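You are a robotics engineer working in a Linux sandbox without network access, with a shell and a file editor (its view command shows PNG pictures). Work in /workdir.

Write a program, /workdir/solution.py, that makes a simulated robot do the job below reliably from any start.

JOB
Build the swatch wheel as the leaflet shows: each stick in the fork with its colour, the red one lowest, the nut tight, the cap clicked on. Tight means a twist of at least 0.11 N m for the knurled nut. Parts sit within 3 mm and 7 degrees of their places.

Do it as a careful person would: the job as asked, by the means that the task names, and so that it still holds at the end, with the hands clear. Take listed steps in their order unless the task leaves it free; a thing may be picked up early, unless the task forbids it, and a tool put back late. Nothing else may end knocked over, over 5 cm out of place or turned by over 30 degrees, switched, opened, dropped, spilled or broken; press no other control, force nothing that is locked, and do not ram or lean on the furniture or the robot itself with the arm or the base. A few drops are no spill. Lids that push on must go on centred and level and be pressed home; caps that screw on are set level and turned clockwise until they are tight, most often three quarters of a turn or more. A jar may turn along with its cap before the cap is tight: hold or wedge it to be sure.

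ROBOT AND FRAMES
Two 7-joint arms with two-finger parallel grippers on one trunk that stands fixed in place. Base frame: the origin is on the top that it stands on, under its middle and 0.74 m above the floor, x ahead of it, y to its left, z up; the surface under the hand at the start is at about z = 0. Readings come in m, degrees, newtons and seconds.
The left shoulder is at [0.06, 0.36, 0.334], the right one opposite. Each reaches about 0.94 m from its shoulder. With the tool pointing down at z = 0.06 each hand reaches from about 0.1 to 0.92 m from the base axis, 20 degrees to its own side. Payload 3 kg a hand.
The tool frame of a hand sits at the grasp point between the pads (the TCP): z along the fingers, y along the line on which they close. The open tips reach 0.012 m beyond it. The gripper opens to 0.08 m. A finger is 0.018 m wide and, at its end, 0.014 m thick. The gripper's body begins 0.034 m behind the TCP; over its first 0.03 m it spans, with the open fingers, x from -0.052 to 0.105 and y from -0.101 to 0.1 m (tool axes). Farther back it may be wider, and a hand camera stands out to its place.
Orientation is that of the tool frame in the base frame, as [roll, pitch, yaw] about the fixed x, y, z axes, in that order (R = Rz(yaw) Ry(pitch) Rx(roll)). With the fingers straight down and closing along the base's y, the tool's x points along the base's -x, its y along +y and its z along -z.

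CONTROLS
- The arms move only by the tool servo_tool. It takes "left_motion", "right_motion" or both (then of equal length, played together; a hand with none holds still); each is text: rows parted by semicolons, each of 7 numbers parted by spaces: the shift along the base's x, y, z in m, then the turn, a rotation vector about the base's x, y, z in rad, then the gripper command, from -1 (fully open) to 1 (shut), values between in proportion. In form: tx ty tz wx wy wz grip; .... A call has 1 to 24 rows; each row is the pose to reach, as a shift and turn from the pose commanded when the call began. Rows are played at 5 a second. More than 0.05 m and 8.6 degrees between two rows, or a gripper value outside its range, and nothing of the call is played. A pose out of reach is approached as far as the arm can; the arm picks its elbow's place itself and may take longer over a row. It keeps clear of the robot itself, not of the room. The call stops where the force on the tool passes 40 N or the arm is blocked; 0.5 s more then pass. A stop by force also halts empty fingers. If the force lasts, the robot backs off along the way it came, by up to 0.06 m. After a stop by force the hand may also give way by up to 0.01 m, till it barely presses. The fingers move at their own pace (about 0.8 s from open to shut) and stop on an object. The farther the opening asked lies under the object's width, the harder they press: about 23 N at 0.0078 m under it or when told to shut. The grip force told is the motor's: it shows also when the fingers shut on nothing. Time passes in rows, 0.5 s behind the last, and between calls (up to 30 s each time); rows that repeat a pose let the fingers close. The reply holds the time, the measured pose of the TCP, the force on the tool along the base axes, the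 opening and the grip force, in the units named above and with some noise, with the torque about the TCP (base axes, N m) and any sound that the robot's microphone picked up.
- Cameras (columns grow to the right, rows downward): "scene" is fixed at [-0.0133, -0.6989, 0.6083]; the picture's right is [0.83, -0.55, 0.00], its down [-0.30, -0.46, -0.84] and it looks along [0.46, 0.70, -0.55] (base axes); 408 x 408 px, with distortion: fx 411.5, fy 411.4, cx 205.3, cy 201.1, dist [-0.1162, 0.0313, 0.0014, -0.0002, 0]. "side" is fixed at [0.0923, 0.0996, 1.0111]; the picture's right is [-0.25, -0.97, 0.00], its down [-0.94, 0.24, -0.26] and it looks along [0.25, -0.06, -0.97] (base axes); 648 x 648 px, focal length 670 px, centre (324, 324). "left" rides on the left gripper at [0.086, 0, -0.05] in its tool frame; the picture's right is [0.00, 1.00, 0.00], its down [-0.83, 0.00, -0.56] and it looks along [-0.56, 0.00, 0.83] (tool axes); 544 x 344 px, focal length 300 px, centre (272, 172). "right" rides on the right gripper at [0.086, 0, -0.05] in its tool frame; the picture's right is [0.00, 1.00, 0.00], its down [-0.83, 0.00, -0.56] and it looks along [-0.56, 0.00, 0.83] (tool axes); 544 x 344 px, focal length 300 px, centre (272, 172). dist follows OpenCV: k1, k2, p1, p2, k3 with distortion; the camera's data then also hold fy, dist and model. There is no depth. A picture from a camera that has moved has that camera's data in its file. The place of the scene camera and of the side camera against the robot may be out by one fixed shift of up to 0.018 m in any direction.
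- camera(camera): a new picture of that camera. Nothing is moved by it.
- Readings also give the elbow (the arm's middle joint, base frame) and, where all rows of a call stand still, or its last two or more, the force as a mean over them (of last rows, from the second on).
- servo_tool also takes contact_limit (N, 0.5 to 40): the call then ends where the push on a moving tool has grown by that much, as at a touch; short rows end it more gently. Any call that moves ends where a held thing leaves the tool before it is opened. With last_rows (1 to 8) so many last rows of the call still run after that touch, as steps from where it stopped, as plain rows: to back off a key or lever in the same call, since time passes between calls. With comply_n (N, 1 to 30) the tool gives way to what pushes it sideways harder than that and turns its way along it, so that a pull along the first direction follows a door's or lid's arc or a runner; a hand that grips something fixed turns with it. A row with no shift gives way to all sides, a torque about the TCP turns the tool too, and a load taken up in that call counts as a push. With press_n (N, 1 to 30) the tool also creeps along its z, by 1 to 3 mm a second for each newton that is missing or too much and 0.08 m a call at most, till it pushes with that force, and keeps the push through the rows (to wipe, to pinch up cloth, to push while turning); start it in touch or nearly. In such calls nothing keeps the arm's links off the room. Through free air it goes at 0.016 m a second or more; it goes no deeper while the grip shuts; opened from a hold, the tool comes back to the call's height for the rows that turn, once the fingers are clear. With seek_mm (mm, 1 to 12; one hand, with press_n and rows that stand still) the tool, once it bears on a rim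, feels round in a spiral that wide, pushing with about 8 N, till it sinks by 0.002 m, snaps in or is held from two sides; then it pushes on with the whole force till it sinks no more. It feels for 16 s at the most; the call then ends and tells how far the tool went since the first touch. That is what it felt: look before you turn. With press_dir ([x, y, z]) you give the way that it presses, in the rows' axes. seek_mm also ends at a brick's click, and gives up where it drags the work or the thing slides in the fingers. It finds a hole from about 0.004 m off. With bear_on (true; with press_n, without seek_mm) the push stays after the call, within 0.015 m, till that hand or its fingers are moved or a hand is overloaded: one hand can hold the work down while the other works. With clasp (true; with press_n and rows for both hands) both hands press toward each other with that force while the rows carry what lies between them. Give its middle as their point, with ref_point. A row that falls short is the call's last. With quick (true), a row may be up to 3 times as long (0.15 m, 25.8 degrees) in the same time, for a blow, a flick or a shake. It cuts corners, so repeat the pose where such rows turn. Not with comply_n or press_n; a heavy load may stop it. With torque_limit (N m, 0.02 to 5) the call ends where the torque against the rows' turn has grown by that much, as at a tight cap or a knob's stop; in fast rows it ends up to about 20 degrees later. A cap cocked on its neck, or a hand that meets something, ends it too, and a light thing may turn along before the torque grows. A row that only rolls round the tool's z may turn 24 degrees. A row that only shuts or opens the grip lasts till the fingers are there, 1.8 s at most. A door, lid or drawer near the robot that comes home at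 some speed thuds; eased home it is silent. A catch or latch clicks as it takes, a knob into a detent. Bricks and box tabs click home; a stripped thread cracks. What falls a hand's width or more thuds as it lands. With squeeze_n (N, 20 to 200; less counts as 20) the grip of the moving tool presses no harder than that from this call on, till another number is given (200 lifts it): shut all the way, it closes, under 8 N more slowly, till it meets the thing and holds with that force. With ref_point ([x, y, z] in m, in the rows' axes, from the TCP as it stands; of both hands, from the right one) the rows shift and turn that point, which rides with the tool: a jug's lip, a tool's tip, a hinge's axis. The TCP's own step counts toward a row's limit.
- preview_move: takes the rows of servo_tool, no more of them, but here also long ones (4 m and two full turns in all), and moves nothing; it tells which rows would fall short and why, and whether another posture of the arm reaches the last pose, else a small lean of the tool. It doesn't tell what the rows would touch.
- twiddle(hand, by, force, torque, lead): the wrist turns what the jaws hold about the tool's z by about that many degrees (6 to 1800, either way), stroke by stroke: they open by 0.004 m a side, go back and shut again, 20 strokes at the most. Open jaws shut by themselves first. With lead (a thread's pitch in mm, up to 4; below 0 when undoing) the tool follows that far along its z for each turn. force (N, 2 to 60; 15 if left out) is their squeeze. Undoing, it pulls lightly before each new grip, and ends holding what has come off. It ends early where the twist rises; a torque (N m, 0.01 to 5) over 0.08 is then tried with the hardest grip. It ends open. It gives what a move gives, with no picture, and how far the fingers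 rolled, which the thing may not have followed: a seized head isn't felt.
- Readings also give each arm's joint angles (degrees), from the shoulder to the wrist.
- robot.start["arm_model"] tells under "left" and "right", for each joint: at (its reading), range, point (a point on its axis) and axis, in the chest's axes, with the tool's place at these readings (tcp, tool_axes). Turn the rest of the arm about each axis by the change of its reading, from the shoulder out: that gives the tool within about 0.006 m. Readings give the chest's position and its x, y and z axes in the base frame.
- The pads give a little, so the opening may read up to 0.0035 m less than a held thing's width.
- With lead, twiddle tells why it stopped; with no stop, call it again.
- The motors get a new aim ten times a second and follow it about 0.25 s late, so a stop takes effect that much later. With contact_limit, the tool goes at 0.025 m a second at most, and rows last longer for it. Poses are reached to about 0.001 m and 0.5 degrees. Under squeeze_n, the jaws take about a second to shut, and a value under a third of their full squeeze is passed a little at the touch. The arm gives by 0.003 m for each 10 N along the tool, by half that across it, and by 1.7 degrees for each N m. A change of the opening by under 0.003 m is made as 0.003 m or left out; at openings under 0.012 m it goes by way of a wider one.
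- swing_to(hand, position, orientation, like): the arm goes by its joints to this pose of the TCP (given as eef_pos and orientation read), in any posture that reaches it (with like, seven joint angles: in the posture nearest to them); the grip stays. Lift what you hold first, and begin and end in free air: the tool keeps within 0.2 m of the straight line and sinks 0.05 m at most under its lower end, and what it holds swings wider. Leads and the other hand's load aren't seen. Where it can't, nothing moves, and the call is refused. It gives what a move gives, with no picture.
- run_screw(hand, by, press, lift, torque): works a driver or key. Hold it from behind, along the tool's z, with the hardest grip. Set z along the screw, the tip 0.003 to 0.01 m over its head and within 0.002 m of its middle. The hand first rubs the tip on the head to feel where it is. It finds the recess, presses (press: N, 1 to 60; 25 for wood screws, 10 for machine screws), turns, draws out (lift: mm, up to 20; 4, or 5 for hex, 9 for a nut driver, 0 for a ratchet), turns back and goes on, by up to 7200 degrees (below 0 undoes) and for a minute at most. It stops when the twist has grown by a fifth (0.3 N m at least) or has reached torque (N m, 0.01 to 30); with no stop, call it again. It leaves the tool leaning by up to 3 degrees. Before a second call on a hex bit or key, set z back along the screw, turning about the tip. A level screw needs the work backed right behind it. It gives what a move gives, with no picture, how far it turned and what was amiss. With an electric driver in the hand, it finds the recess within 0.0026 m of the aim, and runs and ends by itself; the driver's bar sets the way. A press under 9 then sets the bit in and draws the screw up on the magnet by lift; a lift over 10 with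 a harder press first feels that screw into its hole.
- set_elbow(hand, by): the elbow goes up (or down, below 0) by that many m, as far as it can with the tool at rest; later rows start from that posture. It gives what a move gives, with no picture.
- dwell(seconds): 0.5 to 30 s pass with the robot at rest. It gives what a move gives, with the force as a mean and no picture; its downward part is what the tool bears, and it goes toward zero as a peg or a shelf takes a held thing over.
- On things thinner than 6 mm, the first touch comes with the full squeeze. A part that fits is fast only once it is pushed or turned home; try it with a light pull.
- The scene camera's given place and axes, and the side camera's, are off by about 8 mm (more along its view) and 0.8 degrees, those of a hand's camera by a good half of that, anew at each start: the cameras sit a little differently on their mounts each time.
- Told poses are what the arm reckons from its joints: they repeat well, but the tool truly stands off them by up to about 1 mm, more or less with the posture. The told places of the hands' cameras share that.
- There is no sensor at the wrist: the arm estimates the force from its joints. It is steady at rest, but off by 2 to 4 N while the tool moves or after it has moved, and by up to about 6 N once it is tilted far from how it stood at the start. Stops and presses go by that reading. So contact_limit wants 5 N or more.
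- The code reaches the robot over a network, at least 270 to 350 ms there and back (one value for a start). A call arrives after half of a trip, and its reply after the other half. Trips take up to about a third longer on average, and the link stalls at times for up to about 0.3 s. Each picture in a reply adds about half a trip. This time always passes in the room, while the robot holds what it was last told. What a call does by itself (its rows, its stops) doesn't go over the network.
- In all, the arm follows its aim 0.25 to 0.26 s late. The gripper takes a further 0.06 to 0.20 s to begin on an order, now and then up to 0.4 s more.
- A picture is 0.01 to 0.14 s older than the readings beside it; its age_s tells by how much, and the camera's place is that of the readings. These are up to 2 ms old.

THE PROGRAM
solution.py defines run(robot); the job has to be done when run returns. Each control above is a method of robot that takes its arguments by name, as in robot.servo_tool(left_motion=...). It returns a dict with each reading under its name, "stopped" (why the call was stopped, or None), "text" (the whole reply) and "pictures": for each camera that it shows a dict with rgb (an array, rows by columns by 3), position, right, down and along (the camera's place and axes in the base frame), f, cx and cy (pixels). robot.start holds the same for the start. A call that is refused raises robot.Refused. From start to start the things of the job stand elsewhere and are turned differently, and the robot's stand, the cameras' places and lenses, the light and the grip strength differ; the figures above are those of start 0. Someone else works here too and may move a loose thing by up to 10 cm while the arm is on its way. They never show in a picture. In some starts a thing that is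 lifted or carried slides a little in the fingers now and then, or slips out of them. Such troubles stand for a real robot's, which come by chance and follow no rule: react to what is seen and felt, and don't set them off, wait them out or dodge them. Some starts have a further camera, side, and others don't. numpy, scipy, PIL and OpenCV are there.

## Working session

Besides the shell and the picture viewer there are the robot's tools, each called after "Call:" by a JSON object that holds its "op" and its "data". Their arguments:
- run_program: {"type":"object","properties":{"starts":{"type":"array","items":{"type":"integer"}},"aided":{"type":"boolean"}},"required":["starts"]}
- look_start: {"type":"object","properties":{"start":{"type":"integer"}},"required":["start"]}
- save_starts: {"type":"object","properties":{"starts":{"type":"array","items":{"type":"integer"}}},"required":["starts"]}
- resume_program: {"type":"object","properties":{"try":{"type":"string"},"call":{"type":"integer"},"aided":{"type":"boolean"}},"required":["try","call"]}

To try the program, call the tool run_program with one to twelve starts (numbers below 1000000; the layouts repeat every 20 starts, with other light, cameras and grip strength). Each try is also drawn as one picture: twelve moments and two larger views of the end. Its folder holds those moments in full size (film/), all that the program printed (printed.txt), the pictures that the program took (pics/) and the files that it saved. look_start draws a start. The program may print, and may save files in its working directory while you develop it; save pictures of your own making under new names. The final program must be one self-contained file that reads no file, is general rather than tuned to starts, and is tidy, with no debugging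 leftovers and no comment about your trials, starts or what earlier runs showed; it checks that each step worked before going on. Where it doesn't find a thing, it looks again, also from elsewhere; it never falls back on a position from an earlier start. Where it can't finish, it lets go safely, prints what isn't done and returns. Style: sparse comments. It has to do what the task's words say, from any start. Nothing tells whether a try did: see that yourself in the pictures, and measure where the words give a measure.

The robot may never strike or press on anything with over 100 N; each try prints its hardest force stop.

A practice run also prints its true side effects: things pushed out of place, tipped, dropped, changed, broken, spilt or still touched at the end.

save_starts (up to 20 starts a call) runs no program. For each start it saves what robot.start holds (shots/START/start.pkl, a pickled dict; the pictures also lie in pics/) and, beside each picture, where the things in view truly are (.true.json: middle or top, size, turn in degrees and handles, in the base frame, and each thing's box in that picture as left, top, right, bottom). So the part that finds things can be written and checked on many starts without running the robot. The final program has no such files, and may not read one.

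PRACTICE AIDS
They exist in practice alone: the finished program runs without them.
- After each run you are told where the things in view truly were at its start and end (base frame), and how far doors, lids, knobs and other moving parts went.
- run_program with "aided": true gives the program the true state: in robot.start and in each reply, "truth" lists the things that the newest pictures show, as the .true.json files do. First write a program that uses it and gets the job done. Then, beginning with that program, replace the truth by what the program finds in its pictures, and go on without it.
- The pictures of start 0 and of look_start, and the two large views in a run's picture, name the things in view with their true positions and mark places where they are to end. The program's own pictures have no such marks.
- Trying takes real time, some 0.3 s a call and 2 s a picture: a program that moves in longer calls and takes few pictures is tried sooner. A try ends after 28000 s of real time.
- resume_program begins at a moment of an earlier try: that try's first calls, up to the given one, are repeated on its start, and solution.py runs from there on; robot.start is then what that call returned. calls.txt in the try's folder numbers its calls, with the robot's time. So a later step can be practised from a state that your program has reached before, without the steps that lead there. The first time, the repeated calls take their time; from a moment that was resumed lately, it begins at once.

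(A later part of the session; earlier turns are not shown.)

```bash
cd /workdir && cat src/7_job.py; cat dev/build.sh dev/mk.sh; cat dev/replay.py
```

```text
Step = namedtuple('Step', 'title thing action tries needed')


class Job:
    def __init__(self, robot):
        self.robot = robot
        self.room = Room([Arm(robot, 'left'), Arm(robot, 'right')])
        self.lookout, self.planner = Lookout(self.room), Planner(self.room)
        self.setbacks, self.last_grasp, self.at_pin, self.last_seen = 0, None, None, None

    # Taking and letting go

    def take(self, name, plan):
        """Tells whether the thing lay face down."""
        def at_thing():
            return footing(name, room.loose[name]) @ grasp.pose

        room, arm, grasp = self.room, plan.arm, plan.grasp
        dbg('PLAN', name, arm.side, round(plan.cost, 2), 'lean', grasp.lean, grasp.pose[:3, 3] * 1e3, grasp.shallow, plan.pick, plan.place)
        self.last_grasp = name, arm.side, grasp.lean
        room.go(arm, above(at_thing()), plan.pick)
        arm.move(opening=grasp.opening, rest=2)
        view = arm.look()
        self.lookout.sight(view, name, 0.015)
        if name in COLOURS:
            self.lookout.check_colour(view, name)
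        face_down = name in COLOURS and shows_its_back(view, room.loose[name])
        arm.go_on(above(at_thing(), 0.025))
        view = arm.look()
        self.lookout.sight(view, name, 0.006)
        face_down |= name == 'nut' and shows_its_boss(view, room.loose[name])
        arm.go_on(at_thing() @ shift(z=-0.002 * grasp.shallow), step=0.003, contact_limit=8)
        if grasp.shallow:
            arm.move(at_thing() @ shift(z=0.002), step=0.0005, contact_limit=6)
        arm.move(opening=0.0)
        on_edge = name in COLOURS and not is_flat(room.loose[name])
        if not (EMPTY if on_edge else 0.48 * grasp.width) < arm.width < grasp.width + 0.003:
            raise Trouble('the fingers missed the %s' % title(name))
        thing = room.loose.pop(name)
        arm.holds, arm.held, arm.grasp = name, inv(arm.pose) @ thing, grasp
        arm.held[1, 3] -= apply(arm.held, (grasp.pose[0, 3], 0, 0) if name in COLOURS else (0, 0, HEIGHT[name] / 2))[1]
        straight_up = PIN_TOP + 0.008 - thing[2, 3] if apart(thing, room.base) < 0.005 else 0.02
        arm.move(shift(z=straight_up) @ arm.aim, step=0.01, rest=0)
        arm.move(above(arm.aim, 0.1 - straight_up))
        self.check_held(arm)
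        return face_down

    def check_held(self, arm):
        if arm.width < EMPTY:
            raise Trouble('the %s slipped out of the fingers' % title(arm.holds))

    def check_grip(self, arm):
        """Looks at how a thing sits in the fingers, before it goes on the pin."""
        self.check_held(arm)
        if self.lookout.sight_held(arm.look()) < 0.35 and self.setbacks < 2:
            raise Trouble('the %s is not in the fingers as it was' % title(arm.holds))

    def carry(self, arm, T, joints=None):
        self.room.go(arm, T, joints)
        arm.move()
        self.check_held(arm)

    def release(self, arm, gap):
        arm.move(opening=arm.width + gap)
        arm.holds = None

    def set_down(self, arm, T, joints):
        name = arm.holds
        self.carry(arm, above(T), joints)
        arm.go_on(above(T, 0.015))
        arm.move(T, step=0.002, contact_limit=8)
        self.check_held(arm)
        self.lookout.note(name, at_rest(name, arm.pose @ arm.held))
        self.release(arm, 0.014)
        arm.move(above(arm.aim))

    def turn_over(self, giver):
        """Passes a stick or the nut to the other hand, which takes it from the far side and lays it down."""
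        def facing(arm, away, lean):
            return shift(0.42, away * arm.outward, 0.46) @ turn('z', 90 * arm.outward) @ pointing_down(lean)

        taker, back = self.room.other(giver), shift(z=-0.12)
        self.carry(giver, facing(giver, 0, 60))
        giver.go_on(facing(giver, 0, 90 + giver.grasp.lean / 2))
        self.check_held(giver)
        self.lookout.sight_held(giver.look())
        if giver.holds in COLOURS:
            grasp, turned = stick_grasp(0.075, 0), giver.held @ turn('x', 180)
        else:
            grasp = part_grasp(2 * RADIUS['nut'], 90 * taker.outward)
            turned = shift(*apply(giver.held, (0, 0, HEIGHT['nut'])))
        T = giver.pose @ turned @ grasp.pose
        self.room.go(taker, facing(taker, 0.14, 60), alone=False)
        taker.go_on(T @ back, opening=grasp.width + 0.018)
        if not taker.move(T, step=0.01, contact_limit=10):
            taker.move(opening=0.0)
        if 0.48 * grasp.width < taker.width < grasp.width + 0.01:
            taker.holds, taker.held, taker.grasp = giver.holds, inv(grasp.pose), grasp
        self.release(giver if taker.holds else taker, 0.014)
        for arm in (giver, taker):
            arm.move(arm.aim @ back)
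        self.empty_hands()

    def make_ready(self, name):
        """Moves a thing, or stands it up, until there is a plan to fit it. Gives that plan."""
        room = self.room
        if name not in room.loose:
            self.lookout.search(name)
        for _ in range(6):
            if name in self.lookout.doubted:
                self.lookout.examine(name)
            plan = self.planner.fitting(name)
            if plan and plan.cost < 5:
                return plan
            lies = name in PROFILES and not is_upright(room.loose[name])
            move = lies and self.planner.standing(name) or self.planner.moving(name)
            if plan and (not move or plan.cost < move.cost + 3):
                return plan
            if not move:
                break
            self.take(name, move)
            self.set_down(move.arm, move.goal, move.place)
        raise Trouble('the %s cannot be reached' % title(name))

    # Onto the pin

    def fit(self, name, turns=0):
        plan = self.make_ready(name)
        arm = plan.arm
        if self.take(name, plan) and turns < 2:
            self.turn_over(arm)
            return self.fit(name, turns + 1)
        self.at_pin = name
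        if name in COLOURS:
            self.thread_stick(ORDER.index(name), plan)
        else:
            self.thread_part(name, plan)
        self.release(arm, 0.006 if name in COLOURS else 0.008)
        arm.move(shift(z=0.125 - arm.aim[2, 3]) @ arm.aim)
        if not self.is_in_place(name, arm.look()):
            raise Trouble('the %s is not in its place' % title(name))

    def is_in_place(self, name, view):
        """Checks a thing that was let go at the pin, and notes how it sits there."""
        room = self.room
        if name in COLOURS:
            k = ORDER.index(name)
            room.stack += stick_in_fork(view, k, self.lookout.sight_base(view, [room.base @ seat(k)]))
            return room.stack > k
        height = self.lookout.height_on_pin(name, view)
        if height is not None and height > DOWN_LEVEL[name]:
            room.loose[name] = room.base @ shift(z=height)
        elif height is not None:
            room.loose.pop(name, None)
            return True
        return False

    def is_seen_in_place(self, name):
        views = self.lookout.views_of(self.room.base[:3, 3] + (0, 0, 0.04), 0.2, 2, 10)
        return any(self.is_in_place(name, view) for view in views)

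    def thread_stick(self, k, plan):
        def over_pin(z, ahead):
            return base @ placed((0, 0, z), fork_yaw(k)) @ shift(ahead) @ inv(arm.held)

        room, arm = self.room, plan.arm
        self.carry(arm, threading_poses(room.base, k, arm.held)[0], plan.place)
        eye = apply(inv(arm.held), arm.mount[:3, 3])
        pin_in_sight = max(0.0, 0.045 + 0.07 * eye[0] / eye[2])
        for attempt, offset in enumerate((0, 0, 0.0009, -0.0009, 0.0016, -0.0016)):
            view = arm.look()
            self.lookout.sight_held(view)
            base = self.lookout.sight_base(view, [arm.pose @ arm.held])
            hand = hand_body(threading_poses(base, k, arm.held)[1], 0.016)
            if room.clearance(arm, hand, room.other(arm).home_body, arm.holds) < -0.004:
                raise Trouble('the %s has tipped in the fingers' % title(arm.holds))
            arm.go_on(over_pin(PIN_TOP + 0.007, pin_in_sight), rest=2)
            self.check_grip(arm)
            arm.go_on(over_pin(PIN_TOP + 0.003, offset))
            dbg('hover', (inv(base) @ arm.pose @ arm.held)[:3, 3] * 1e3)
            stopped = arm.move(over_pin(PIN_TOP - 0.013, offset), step=0.0015, contact_limit=6)
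            self.check_held(arm)
            if not stopped and self.lookout.ring_is_down(arm.look(), 0.08 + 0.05 * attempt):
                arm.move(threading_poses(base, k, arm.held)[1], step=0.003, contact_limit=8)
                return
            arm.go_on(shift(z=0.115 - (arm.aim @ arm.held)[2, 3]) @ arm.aim)
        raise Trouble('the %s does not go on the pin' % title(arm.holds))

    def thread_part(self, kind, plan):
        def at(z):
            return hub @ shift(z=z) @ inv(arm.held)

        def is_on():
            self.check_held(arm)
            return (inv(hub) @ arm.pose @ arm.held)[2, 3] < PIN_TOP - 0.004

        arm = plan.arm
        arm.held = shift(*arm.held[:3, 3]) @ inv(pointing_down(plan.grasp.lean))
        self.carry(arm, plan.goal, plan.place)
        for each in self.room.arms:
            each.heard_click = False
        for attempt in range(4):
            view = arm.look()
            base = self.lookout.sight_base(view)
            self.lookout.sight_held(view)
            hub = base @ turn('z', yaw_of(plan.goal) + 180 - yaw_of(base))
            arm.go_on(at(PIN_TOP + 0.005), rest=2)
            self.check_grip(arm)
            arm.go_on(at(PIN_TOP + 0.002))
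            arm.move(at(PIN_TOP - 0.005), step=0.001, contact_limit=6)
            if attempt and not is_on():
                arm.move(press_n=5, press_dir=[0, 0, -1], seek_mm=1 + attempt, rest=4)
            dbg('entry', (inv(hub) @ arm.pose @ arm.held)[:3, 3] * 1e3)
            if is_on():
                break
            arm.go_on(at(0.11))
        else:
            raise Trouble('the %s does not go on the pin' % kind)
        for _ in range(3):
            before = arm.aim[2, 3]
            if not arm.move(at(LET_GO_LEVEL[kind]), step=0.002, contact_limit=8) or before - arm.aim[2, 3] < 0.001:
                break
        dbg('down', (inv(hub) @ arm.pose @ arm.held)[:3, 3] * 1e3)

    # Fastening

    def hand_to_hub(self, kind):
        """Brings an open hand over a part on the pin. Gives the arm, the tool's axes and the part's height."""
        for arm in (self.room.last, self.room.other(self.room.last)):
            found = self.planner.over_hub(kind, arm, 0)
            if found:
                self.room.go(arm, *found[1:])
                arm.move(opening=2 * RADIUS[kind] + 0.008, rest=2)
                return arm, turn('z', yaw_of(arm.aim) + 180) @ pointing_down(), self.height_of(kind, arm)
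        raise Trouble('the hub is out of reach')

    def height_of(self, kind, arm):
        height = self.lookout.height_on_pin(kind, arm.look())
        if height is None or height > DOWN_LEVEL[kind]:
            raise Trouble('the %s is not down on the pin' % kind)
        return height

    def tighten_nut(self):
        """Stroke by stroke, centring the hand anew each time, as the base is loose."""
        def at_nut():
            return shift(*self.room.base[:2, 3], height + FINGER_TIP + 0.002) @ axes

        arm, axes, height = self.hand_to_hub('nut')
        stops = strokes_at_home = 0
        for _ in range(45):
            arm.go_on(at_nut(), step=0.01)
            degrees = (height - HOME_LEVEL['nut']) / PITCH * 360 - 60
            stops = stops + 1 if arm.twiddle(np.clip(degrees, 50, STROKE)) else 0
            arm.go_on(at_nut(), rest=2)
            height = self.height_of('nut', arm)
            short = height - HOME_LEVEL['nut']
            strokes_at_home += short < 0.0004
            if (stops >= 2 and short < 0.0007 * (stops - 1)) or strokes_at_home > 10:
                arm.move(shift(z=0.05) @ arm.aim)
                return
            if stops == 5:
                break
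        raise Trouble('the nut does not screw down tight')

    def press_cap(self):
        """With the shut fingers, ever harder, until it clicks."""
        def clicked():
            return any(each.heard_click for each in self.room.arms)

        arm, axes, height = self.hand_to_hub('cap')
        top = shift(*self.room.base[:2, 3], height + HEIGHT['cap'] + FINGER_TIP) @ axes
        for force, step in ((24, 0.001), (37, 0.001), (40, 0.005)):
            if not clicked():
                arm.go_on(shift(z=0.004) @ top, opening=0.0, rest=4)
                arm.move(shift(z=-0.0005) @ top, contact_limit=6)
                arm.move(shift(z=-0.019) @ top, step=step, contact_limit=force)
                dbg('press', force, clicked())
        arm.go_on(shift(z=0.02) @ top, opening=0.03, rest=2)
        if self.height_of('cap', arm) > HOME_LEVEL['cap'] + 0.0007 and not clicked():
            raise Trouble('the cap has not clicked on')

    # The whole job

    def empty_hands(self):
        for arm in self.room.arms:
            if arm.opening == 0:
                arm.move(rest=3)
            if arm.holds and arm.width > EMPTY:
                arm.rise()
                choose = partial(self.planner.setting_down, arm.holds, arm, arm.held, arm.grasp)
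                place = choose() or choose(anywhere=True)
                if not place:
                    raise Trouble('there is no free place for the %s' % title(arm.holds))
                self.set_down(arm, *place[1:])
            elif arm.opening == 0:
                self.release(arm, 0.01)

    def recover(self, name):
        """Empties the hands and finds the thing again. Tells whether it has come to its place after all."""
        room = self.room
        if room.last.holds or self.setbacks == 1:
            self.last_seen = room.last.pose[:3, 3] * (1, 1, 0)
        self.planner.failures[self.last_grasp] += 1
        if 'base' in self.lookout.doubted:
            self.lookout.seek_base()
        self.empty_hands()
        if name is None:
            return False
        if name == self.at_pin and (name not in room.loose or apart(room.loose[name], room.base) < 0.005):
            room.loose.pop(name, None)
            if self.is_seen_in_place(name):
                return True
            if name in room.loose:
                return False
        self.lookout.search(name, middle_of(name, room.loose[name]) if name in room.loose else self.last_seen)
        if name == 'nut' and room.stack and not self.is_seen_in_place('washer'):  # a falling nut can throw it off
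            self.lookout.search('washer', room.base[:3, 3])
            self.fit('washer')
        return False

    def finish(self):
        self.empty_hands()
        for arm in self.room.arms:
            self.room.park(arm)

    def attempt(self, step):
        self.last_grasp = None
        for self.setbacks in range(step.tries):
            try:
                if not (self.setbacks and self.recover(step.thing)):
                    step.action()
                return True
            except (Trouble, self.robot.Refused) as trouble:
                print('Setback:', trouble)
        return False

    def steps(self):
        """Things that are hard to take are laid ready first, while there is room round the wheel."""
        yield Step('find the things', None, self.lookout.survey, 3, True)
        for name in PARTS:
            yield Step('lay the %s ready' % title(name), name, partial(self.make_ready, name), 3, False)
        for name in PARTS:
            yield Step('fit the %s' % title(name), name, partial(self.fit, name), 7, True)
            if name == 'nut':
                yield Step('tighten the nut', None, self.tighten_nut, 3, True)
        yield Step('click the cap on', None, self.press_cap, 3, True)

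    def build(self):
        steps = list(self.steps())
        while steps and (self.attempt(steps[0]) or not steps[0].needed):
            steps.pop(0)
        left = [step.title for step in steps if step.needed]
        if not self.attempt(Step('clear the hands', None, self.finish, 3, True)):
            left.append('clear the hands')
        print('Not done: %s.' % ', '.join(left) if left else 'The swatch wheel is built.')


def run(robot):
    Job(robot).build()
#!/bin/bash
# build.sh [final | RUN SNAPNAME]   (prints the try and call for resume_program)
cd /workdir
if [ "$1" = final ]; then cat src/[1-8]*.py | grep -vE '^\s*(dbg(_view)?|snap)\(' > solution.py
else cat src/[1-8]*.py $EXTRA > solution.py
  if [ -n "$1" ]; then D=$(ls -d /workdir/runs/$1* | head -1); echo "REPLAY = ('$D/log.pkl', '$2')" >> solution.py
    python3 -c "
import pickle,re
L=pickle.load(open('$D/log.pkl','rb')); n=L['snaps']['$2'][0]
print('$D'.split('/')[-1],'call',n,'refused before:',sum(isinstance(c[2],str) for c in L['calls'][:n]),'of',len(L['calls']),'calls.txt lines',len(open('$D/calls.txt').readlines()))"
  else echo "REPLAY = None" >> solution.py; fi
  cat dev/tail.py >> solution.py
fi
python3 -m py_compile solution.py && wc -l solution.py
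#!/bin/bash
# mk.sh RUN LABEL POST : resume build with POST appended after the tail
cd /workdir; dev/build.sh "$1" "$2"; [ -n "$3" ] && cat $3 >> solution.py; python3 -m py_compile solution.py
import pickle,glob,types,os
def replay(run,patch=None,src=None):
    d=sorted(glob.glob('/workdir/runs/%s*'%run))[-1]; L=pickle.load(open(d+'/log.pkl','rb'))
    g={'__name__':'sol'}; exec(compile(open(src or d+'/solution.py').read(),'sol','exec'),g)
    class R:
        class Refused(Exception): pass
        start=L['start']; i=0
        def __getattr__(s,name):
            def call(**kw):
                nm,_,r=L['calls'][R.i]; R.i+=1; assert nm==name,(R.i,nm,name)
                if isinstance(r,str): raise R.Refused(r)
                return r
            return call
    if patch: patch(g)
    os.chdir('/tmp'); g['run'](R()); return g
```

```bash
cd /workdir && cat src/4_arm.py
```

```text
FINGER_POINTS = 22
PALM = np.vstack([grid(np.linspace(-0.018, 0.018, 5), np.linspace(-0.1, 0.1, 17), [-0.035]),
                  grid((-0.03, 0.03), np.linspace(-0.1, 0.1, 9), (-0.06, -0.08, -0.1)),
                  grid([-0.052], (-0.02, 0, 0.02), (-0.043, -0.063, -0.083)),
                  grid([0.09], (-0.02, 0, 0.02), [-0.046]), grid([0.105], (-0.02, 0, 0.02), [-0.068]),
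                  grid((0.05, 0.072), (-0.02, 0.02), [-0.06])])


def fingertips(opening):
    across = opening / 2 + np.array([0, 0.007, 0.014])
    return grid((-0.009, 0, 0.009), np.r_[across, -across], [FINGER_TIP])


def hand_body(T, opening, load=None):
    """Spheres (centre, radius) that outline the hand; the first FINGER_POINTS are its fingers."""
    knuckles = grid((-0.011, 0.011), (-opening / 2 - 0.024, opening / 2 + 0.024), [-0.015])
    points = np.vstack([fingertips(opening), knuckles, PALM] + ([] if load is None else [load]))
    return np.vstack([np.c_[apply(T, points), np.zeros(len(points))],
                      np.c_[apply(T, grid([0], [0], (-0.13, -0.2, -0.25))), np.full(3, 0.052)]])


def above(T, rise=0.1):
    """A tool pose drawn back from T, upward and the way that the hand leans."""
    return shift(*(-0.9 * rise * T[:2, 2]), rise) @ T


def lowest(T, points):
    return apply(T, points)[:, 2].min()


def box_gap(P, poses, low, high):
    """How far each point is from the nearest of some like boxes that stand at these poses."""
    T = inv(np.array(list(poses) + [shift(z=-9)]))
    local = P @ T[:, :3, :3].transpose(0, 2, 1) + T[:, None, :3, 3]
    return np.maximum(low - local, local - high).max(2).min(0)


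class Arm:
    """One arm: its readings, its kinematics, its moves and its camera."""

    def __init__(self, robot, side):
        self.robot, self.side = robot, side
        self.outward = 1 if side == 'left' else -1
        model, chest = robot.start['arm_model'][side], np.array(robot.start['chest position'])
        self.zero, self.limits = np.array(model['at'], float), np.array(model['range'], float)
        self.pivots, self.axes = model['point'] + chest, np.array(model['axis'], float)
        self.axes /= length(self.axes)[:, None]
        self.rest = shift(*(model['tcp'] + chest))
        self.rest[:3, :3] = Rotation.from_matrix(np.transpose(model['tool_axes'])).as_matrix()
        self.shoulder, self.heard_click = self.pivots[0], False
        self.read(robot.start)
        self.aim, self.opening = self.pose.copy(), 0.08
        picture = robot.start['pictures'][side]
        camera = shift(*picture['position'])
        camera[:3, :3] = Rotation.from_matrix(np.c_[picture['right'], picture['down'], picture['along']]).as_matrix()
        self.mount = inv(self.pose) @ camera
        self.gains, self.finger_margin = np.ones(3, np.float32), 60
        self.holds, self.held, self.grasp = None, None, None
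        self.home = placed((0.28, 0.42 * self.outward, 0.7), -45 * self.outward) @ pointing_down()
        self.home_joints = self.postures(self.home)[0][0]
        self.home_body = self.body(self.home_joints, 0.08)

    def read(self, reply):
        key = self.side + '_'
        self.pose = shift(*reply[key + 'eef_pos'])
        self.pose[:3, :3] = Rotation.from_euler('xyz', reply[key + 'orientation'], degrees=True).as_matrix()
        self.joints = np.array(reply[key + 'joint angles'], float)
        self.width = reply[key + 'gripper_width']
        self.heard_click |= any(sound in str(reply.get('heard')) for sound in ('snap', 'click'))
        dbg(' ', self.side[0], self.pose[:3, 3] * 1e3, 'w', self.width, 'F', np.array(reply[key + 'contact_force']), 'q', self.joints, reply.get('stopped') or '')
        return reply

    def forward(self, joints):
        T, pivots, axes = np.eye(4), [], []
        for axis, point, angle in zip(self.axes, self.pivots, np.radians(joints - self.zero)):
            pivots.append(T[:3, :3] @ point + T[:3, 3])
            axes.append(T[:3, :3] @ axis)
            S = spin(axis * angle)
            S[:3, 3] = point - S[:3, :3] @ point
            T = T @ S
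        return T @ self.rest, np.array(pivots), np.array(axes)

    def solve(self, T, joints):
        """The easiest posture for T near these joints, and its strain; None if T is out of reach."""
        low, high = self.limits.T
        room = np.array([20, 15, 20, 10, 20, 18, 14])
        ease = np.array([0, 0, 1 / 50, 0, 1 / 80, 0, 0])
        q = np.clip(joints, low + 2, high - 2)
        for _ in range(40):
            now, pivots, axes = self.forward(q)
            miss = np.r_[(T[:3, 3] - now[:3, 3]) * 5000, cv2.Rodrigues(T[:3, :3] @ now[:3, :3].T)[0][:, 0] * 1500]
            J = np.radians(np.c_[np.cross(axes, now[:3, 3] - pivots) * 5000, axes * 1500].T)
            excess = (q - np.clip(q, low + room, high - room)) / room * 2.5
            firm = (excess != 0) / room * 2.5
            step = np.linalg.solve(J.T @ J + np.diag(ease ** 2 + firm ** 2 + 2e-4),
                                   J.T @ miss - ease ** 2 * q - firm * excess)
            q = q + step / max(1, abs(step).max() / 20)
            if abs(step).max() < 0.05:
                break
        if length(miss) > 5 or (q < low + 2.5).any() or (q > high - 2.5).any():
            return None
        return q, float(((ease * q) ** 2).sum() + (excess ** 2).sum())

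    def postures(self, T):
        """Elbow-up postures for T, the easiest first."""
        wrist = apply(T, (0, 0, -0.2)) - self.shoulder
        seed = np.array([np.degrees(np.arctan2(wrist[1], wrist[0])) * self.axes[0, 2], 0, 0, 130, 0, 50, 0])
        now, _, axes = self.forward(seed)
        heading = T[:3, 0] - T[2, 0] * T[:3, 2] / T[2, 2] if abs(T[2, 2]) > 0.3 else T[:3, 0]
        roll = (np.degrees(np.arctan2(heading[1], heading[0])) - yaw_of(now)) * np.sign(axes[6, 2])
        middle = self.limits[6].mean()
        roll = middle + wrap(roll - middle)
        found = []
        for swivel, laps in itertools.product((0, -50, 50), (0, -np.sign(roll - middle))):
            if abs(roll + 360 * laps - middle) < 225 and not (found and found[0][1] < 0.5):
                result = self.solve(T, seed + [-swivel, 0, swivel, 0, 0, 0, roll + 360 * laps])
                if result and all(abs(result[0] - q).max() > 10 for q, _ in found):
                    found.append(result)
        return sorted(found, key=lambda f: f[1])

    def body(self, joints, opening, load=None):
        """Spheres (centre, radius) that outline the arm from the elbow on, and what it holds."""
        T, pivots, axes = self.forward(joints)
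        forearm = np.vstack([np.linspace(pivots[3], pivots[5], 5), pivots[5] - 0.07 * axes[5]])
        return np.vstack([hand_body(T, opening, load), np.c_[forearm, np.full(6, 0.07)]])

    @property
    def load(self):
        return None if self.holds is None else apply(self.held, points_of(self.holds))

    def move(self, T=None, opening=None, step=0.04, rest=1, **options):
        """A straight move. Gives the reason if it was stopped."""
        T = self.aim if T is None else T
        self.opening = self.opening if opening is None else opening
        grip = 1 - self.opening / 0.04
        while True:
            way, roll = T[:3, 3] - self.aim[:3, 3], rotvec(T @ inv(self.aim))
            count = int(max(1, np.ceil(length(way) / step), np.ceil(np.degrees(length(roll)) / 8)))
            parts = [k / count for k in range(1, min(count, 24 - rest) + 1)]
            rows = [np.r_[way * f, roll * f, grip] for f in parts + parts[-1:] * rest]
            motion = '; '.join(' '.join('%.6f' % v for v in row) for row in rows)
            stopped = self.read(self.robot.servo_tool(**{self.side + '_motion': motion}, **options))['stopped']
            self.aim[:3, :3] = spin(rows[-1][3:6])[:3, :3] @ self.aim[:3, :3]
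            self.aim[:3, 3] += rows[-1][:3]
            if stopped or 'press_n' in options or length(self.aim[:3, 3] - self.pose[:3, 3]) > 0.004:
                self.aim = self.pose.copy()
                return stopped or (None if 'press_n' in options else 'fell short')
            if parts[-1] == 1:
                return None

    def go_on(self, T, **options):
        """A straight move that has to arrive."""
        stopped = self.move(T, **options)
        if stopped:
            raise Trouble('the %s hand did not get through: %s' % (self.side, stopped))

    def rise(self):
        if self.aim[2, 3] < 0.1:
            self.move(above(self.aim, 0.12 - self.aim[2, 3]))

    def swings(self, start, end):
        """Cuts a way by the joints into swings in which the tool keeps near a straight line."""
        path = np.array([self.forward(q)[0][:3, 3] for q in np.linspace(start, end, 9)])
        line = np.linspace(path[0], path[-1], 9)
        if length(path - line).max() < 0.12 and path[:, 2].min() > line[:, 2].min() - 0.02:
            return [end]
        return self.swings(start, (start + end) / 2) + self.swings((start + end) / 2, end)

    def swing(self, T, joints):
        angles = Rotation.from_matrix(T[:3, :3]).as_euler('xyz', degrees=True)
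        stopped = self.read(self.robot.swing_to(hand=self.side, position=T[:3, 3].tolist(),
                                                orientation=angles.tolist(), like=joints.tolist()))['stopped']
        self.aim = (self.pose if stopped else T).copy()
        if stopped:
            raise Trouble('the %s arm was stopped on its way: %s' % (self.side, stopped))

    def twiddle(self, degrees):
        """Screws on what is between the fingers. Tells whether the twist rose to TIGHT."""
        reply = self.robot.twiddle(hand=self.side, by=float(degrees), force=12, torque=TIGHT, lead=PITCH * 1e3)
        self.read(reply)
        dbg('twiddle', degrees, reply.get('fingers rolled'), reply.get('strokes'))
        self.aim, self.opening = self.pose.copy(), self.width
        return 'torque asked' in (reply['stopped'] or '')

    def look(self):
        view = View(self.robot.camera(camera=self.side)['pictures'][self.side], self)
        dbg_view(view)
        return view


class Room:
    """Where things are, and what the arms have to keep clear of."""

    def __init__(self, arms):
        self.arms = arms
        self.base, self.leaflet, self.racks, self.loose, self.stack = None, None, [], {}, 0
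        self.parked, self.last, self.random = set(), arms[0], np.random.default_rng(0)

    def other(self, arm):
        return self.arms[arm is self.arms[0]]

    @property
    def seats(self):
        return [seat(k) for k in range(self.stack)]

    def placed_sticks(self):
        return [self.base @ T for T in self.seats]

    def loose_sticks(self, but=None):
        return [T for name, T in self.loose.items() if name in COLOURS and name != but]

    def leaflet_gap(self, P):
        if self.leaflet is None:
            return np.maximum(P[:, 2] - LEAFLET_H - 0.02, 0.38 - P[:, 0])
        x, y, z = apply(inv(self.leaflet), P).T
        face = (z * LEAFLET_DEPTH - x * LEAFLET_H) / np.hypot(LEAFLET_H, LEAFLET_DEPTH)
        return np.max([face, abs(y) - LEAFLET_W / 2 - 0.005, z - LEAFLET_H - 0.01], 0)

    def wheel_gap(self, P):
        x, y, z = apply(inv(self.base), P).T
        r = np.hypot(x, y)
        level = FIRST_LEVEL + np.round(-np.degrees(np.arctan2(y, x)) / FORK_STEP) % 13 * STICK_T
        return np.min([np.maximum(r - PLATE_R, z - PLATE_TOP), np.maximum(abs(r - FORK_R) - 0.004, z - level - 0.009),
                       np.maximum(r - 0.004, z - PIN_TOP), self.sticks_gap(P, self.placed_sticks())], 0)

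    @staticmethod
    def sticks_gap(P, sticks):
        return np.min([box_gap(P, sticks, (start, -side, -1), (end, side, top)) for start, end, side, top in (
            (-RING_R, RING_R, RING_R, 0.001), (0, 0.085, STICK_W / 2, 0.001), (0.085, TIP_END, 0.0075, 0.004))], 0)

    def racks_gap(self, P):
        return np.min([box_gap(P, self.racks, (-0.008, -0.028, -1), (0.095, 0.028, -0.011))] +
                      [box_gap(P, self.racks, (x - 0.005, -0.028, -1), (x + 0.005, 0.028, -0.001)) for x in RAILS], 0)

    def things_gap(self, P, but=None):
        """The room round all that lies on the top, but one thing."""
        gaps = [self.racks_gap(P), self.sticks_gap(P, self.loose_sticks(but))]
        for kind, T in self.loose.items():
            if kind in PROFILES and kind != but:
                middle = middle_of(kind, T)
                gaps.append(np.maximum(length(P[:, :2] - middle[:2]) - 0.015, P[:, 2] - middle[2] - 0.011))
        return np.min(gaps if self.base is None else gaps + [self.wheel_gap(P)], 0)

    def robot_gap(self, arm, spheres, swinging=False):
        """The room round the post in the middle and round the stands of both arms."""
        x, y, z, radius = spheres.T
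        gaps = [np.max([x - 0.078, abs(y) - 0.028, abs(z - 0.09) - 0.017], 0) - 0.004,
                np.hypot(x + 0.18 * np.clip(z - 0.11, 0, 1), y) - np.interp(z, (0.08, 0.12), (0.06, 0.045))]
        for other in self.arms:
            stand = np.interp(z, (0.02, 0.045, 0.2, 0.26), (0.09, 0.108, 0.112, 0.13))
            if other is arm:
                stand -= np.select([radius > 0.06, radius > 0], [0.078, 0.008], 0.015)
            elif swinging:
                stand += np.interp(z + radius, (0.08, 0.14), (0, 0.055))
            gaps.append(np.maximum(length(spheres[:, :2] - other.shoulder[:2]) - stand, z - 0.42))
        return np.min(gaps, 0)

    def clearance(self, arm, spheres, beside, target=None):
        """The least room left round an arm's body, beyond the margins.

        beside is the other arm's body. With a target the fingers are reaching in; without, the arm swings.
        """
        P, radius = spheres[:, :3], spheres[:, 3]
        reach = [T[:2, 3] for T in self.racks + list(self.loose.values())] + [(0, 0)]
        walls = np.maximum((0.74, 0.62), np.max(reach, 0) + (0.1, 0.16))
        margin = np.full(len(P), 0.004 if target else 0.008)
        margin[:FINGER_POINTS] *= target is None
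        gaps = [P[:, 2] - margin / 2, self.things_gap(P, target) - margin, self.leaflet_gap(P) - 0.01,
                (walls - P[:, :2]).min(1), self.robot_gap(arm, spheres, target is None),
                (length(P[:, None] - beside[:, :3]) - beside[:, 3]).min(1) - 0.04]
        return float((np.min(gaps, 0) - radius).min())

    def reach(self, arm, poses, opening, target=None):
        """The posture for the first of these poses from which all of them are in reach and clear.

        Gives it with its cost, or None.
        """
        best, beside = None, self.other(arm).home_body
        targets, hands = [None] + [target] * len(poses), [hand_body(T, opening) for T in poses]
        if any(self.clearance(arm, hand, beside, s) < 0 for hand, s in list(zip(hands, targets))[::-1]):
            return None
        tight = min((self.robot_gap(arm, hand) - hand[:, 3]).min() for hand in hands)
        extra = 100 * max(0.0, 0.02 - tight) + 5 * max(0.0, length(poses[0][:2, 3] - arm.shoulder[:2]) - 0.55)
        for first, _ in arm.postures(poses[0]):
            q, cost = first, 0.0
            for T, s in zip(poses, targets):
                result = arm.solve(T, q)
                if not result or self.clearance(arm, arm.body(result[0], opening), beside, s) < 0:
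                    break
                q, cost = result[0], max(cost, result[1])
            else:
                if best is None or cost + extra < best[1]:
                    best = first, cost + extra
        return best

    def route(self, arm, end, direct):
        """A clear way to a posture, as a list of postures; failing the direct one, by random ones between."""
        def room(q):
            body = arm.body(q, arm.opening, load)
            return min(self.clearance(arm, body, beside), body[:FINGER_POINTS, 2].min() - floor)

        def is_clear(a, b):
            count = int(abs(b - a).max() / 5) + 4
            postures, least = np.linspace(a, b, count), np.linspace(min(0, room(a)), min(0, room(b)), count) - 0.002
            return all(room(postures[i]) > least[i] for i in self.random.permutation(count))

        start, load, beside = arm.joints, arm.load, self.other(arm).body(self.other(arm).joints, 0.08)
        floor = min(0.085, *(arm.forward(q)[0][2, 3] - 0.035 for q in (start, end)))
        if direct and is_clear(start, end):
            return [end]
        heads, tails = [], []
        for stray in np.linspace(0.2, 1.2, 500):
            via = start + self.random.random() * (end - start)
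            via = via + stray * (self.random.random() * (arm.home_joints - via) + self.random.normal(0, 15, 7))
            if np.min([via - arm.limits[:, 0], arm.limits[:, 1] - via]) > 10 and room(via) > 0.005:
                head, tail = is_clear(start, via), is_clear(via, end)
                if head and tail:
                    return [via, end]
                for a, b in [(via, q) for q in tails[-8:] if head] + [(q, via) for q in heads[-8:] if tail]:
                    if is_clear(a, b):
                        return [a, b, end]
                heads, tails = heads + [via] * head, tails + [via] * tail
        raise Trouble('the %s arm finds no clear way' % arm.side)

    def travel(self, arm, T, joints):
        """Brings the tool through free air to T, in that posture."""
        for attempt in range(8):
            route = self.route(arm, joints, direct=not attempt)
            dbg('route', len(route)) if len(route) > 1 else 0
            try:
                for q in [q for leg in zip([arm.joints] + route, route) for q in arm.swings(*leg)]:
                    arm.swing(T if q is joints else arm.forward(q)[0], q)
                return
            except arm.robot.Refused as refusal:
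                dbg('refused', refusal)
                reason = refusal
        raise Trouble('the %s arm cannot swing there: %s' % (arm.side, reason))

    def park(self, arm):
        if arm not in self.parked:
            arm.rise()
            self.travel(arm, arm.home, arm.home_joints)
            self.parked.add(arm)

    def go(self, arm, T, joints=None, alone=True):
        """Takes the arm to T; with alone, the other one gets out of its way first."""
        if joints is None:
            found = self.reach(arm, [T], arm.opening)
            if found is None:
                raise Trouble('a place is out of reach of the %s arm' % arm.side)
            joints = found[0]
        if alone:
            self.park(self.other(arm))
        self.parked.discard(arm)
        self.last = arm
        arm.rise()
        self.travel(arm, T, joints)
```

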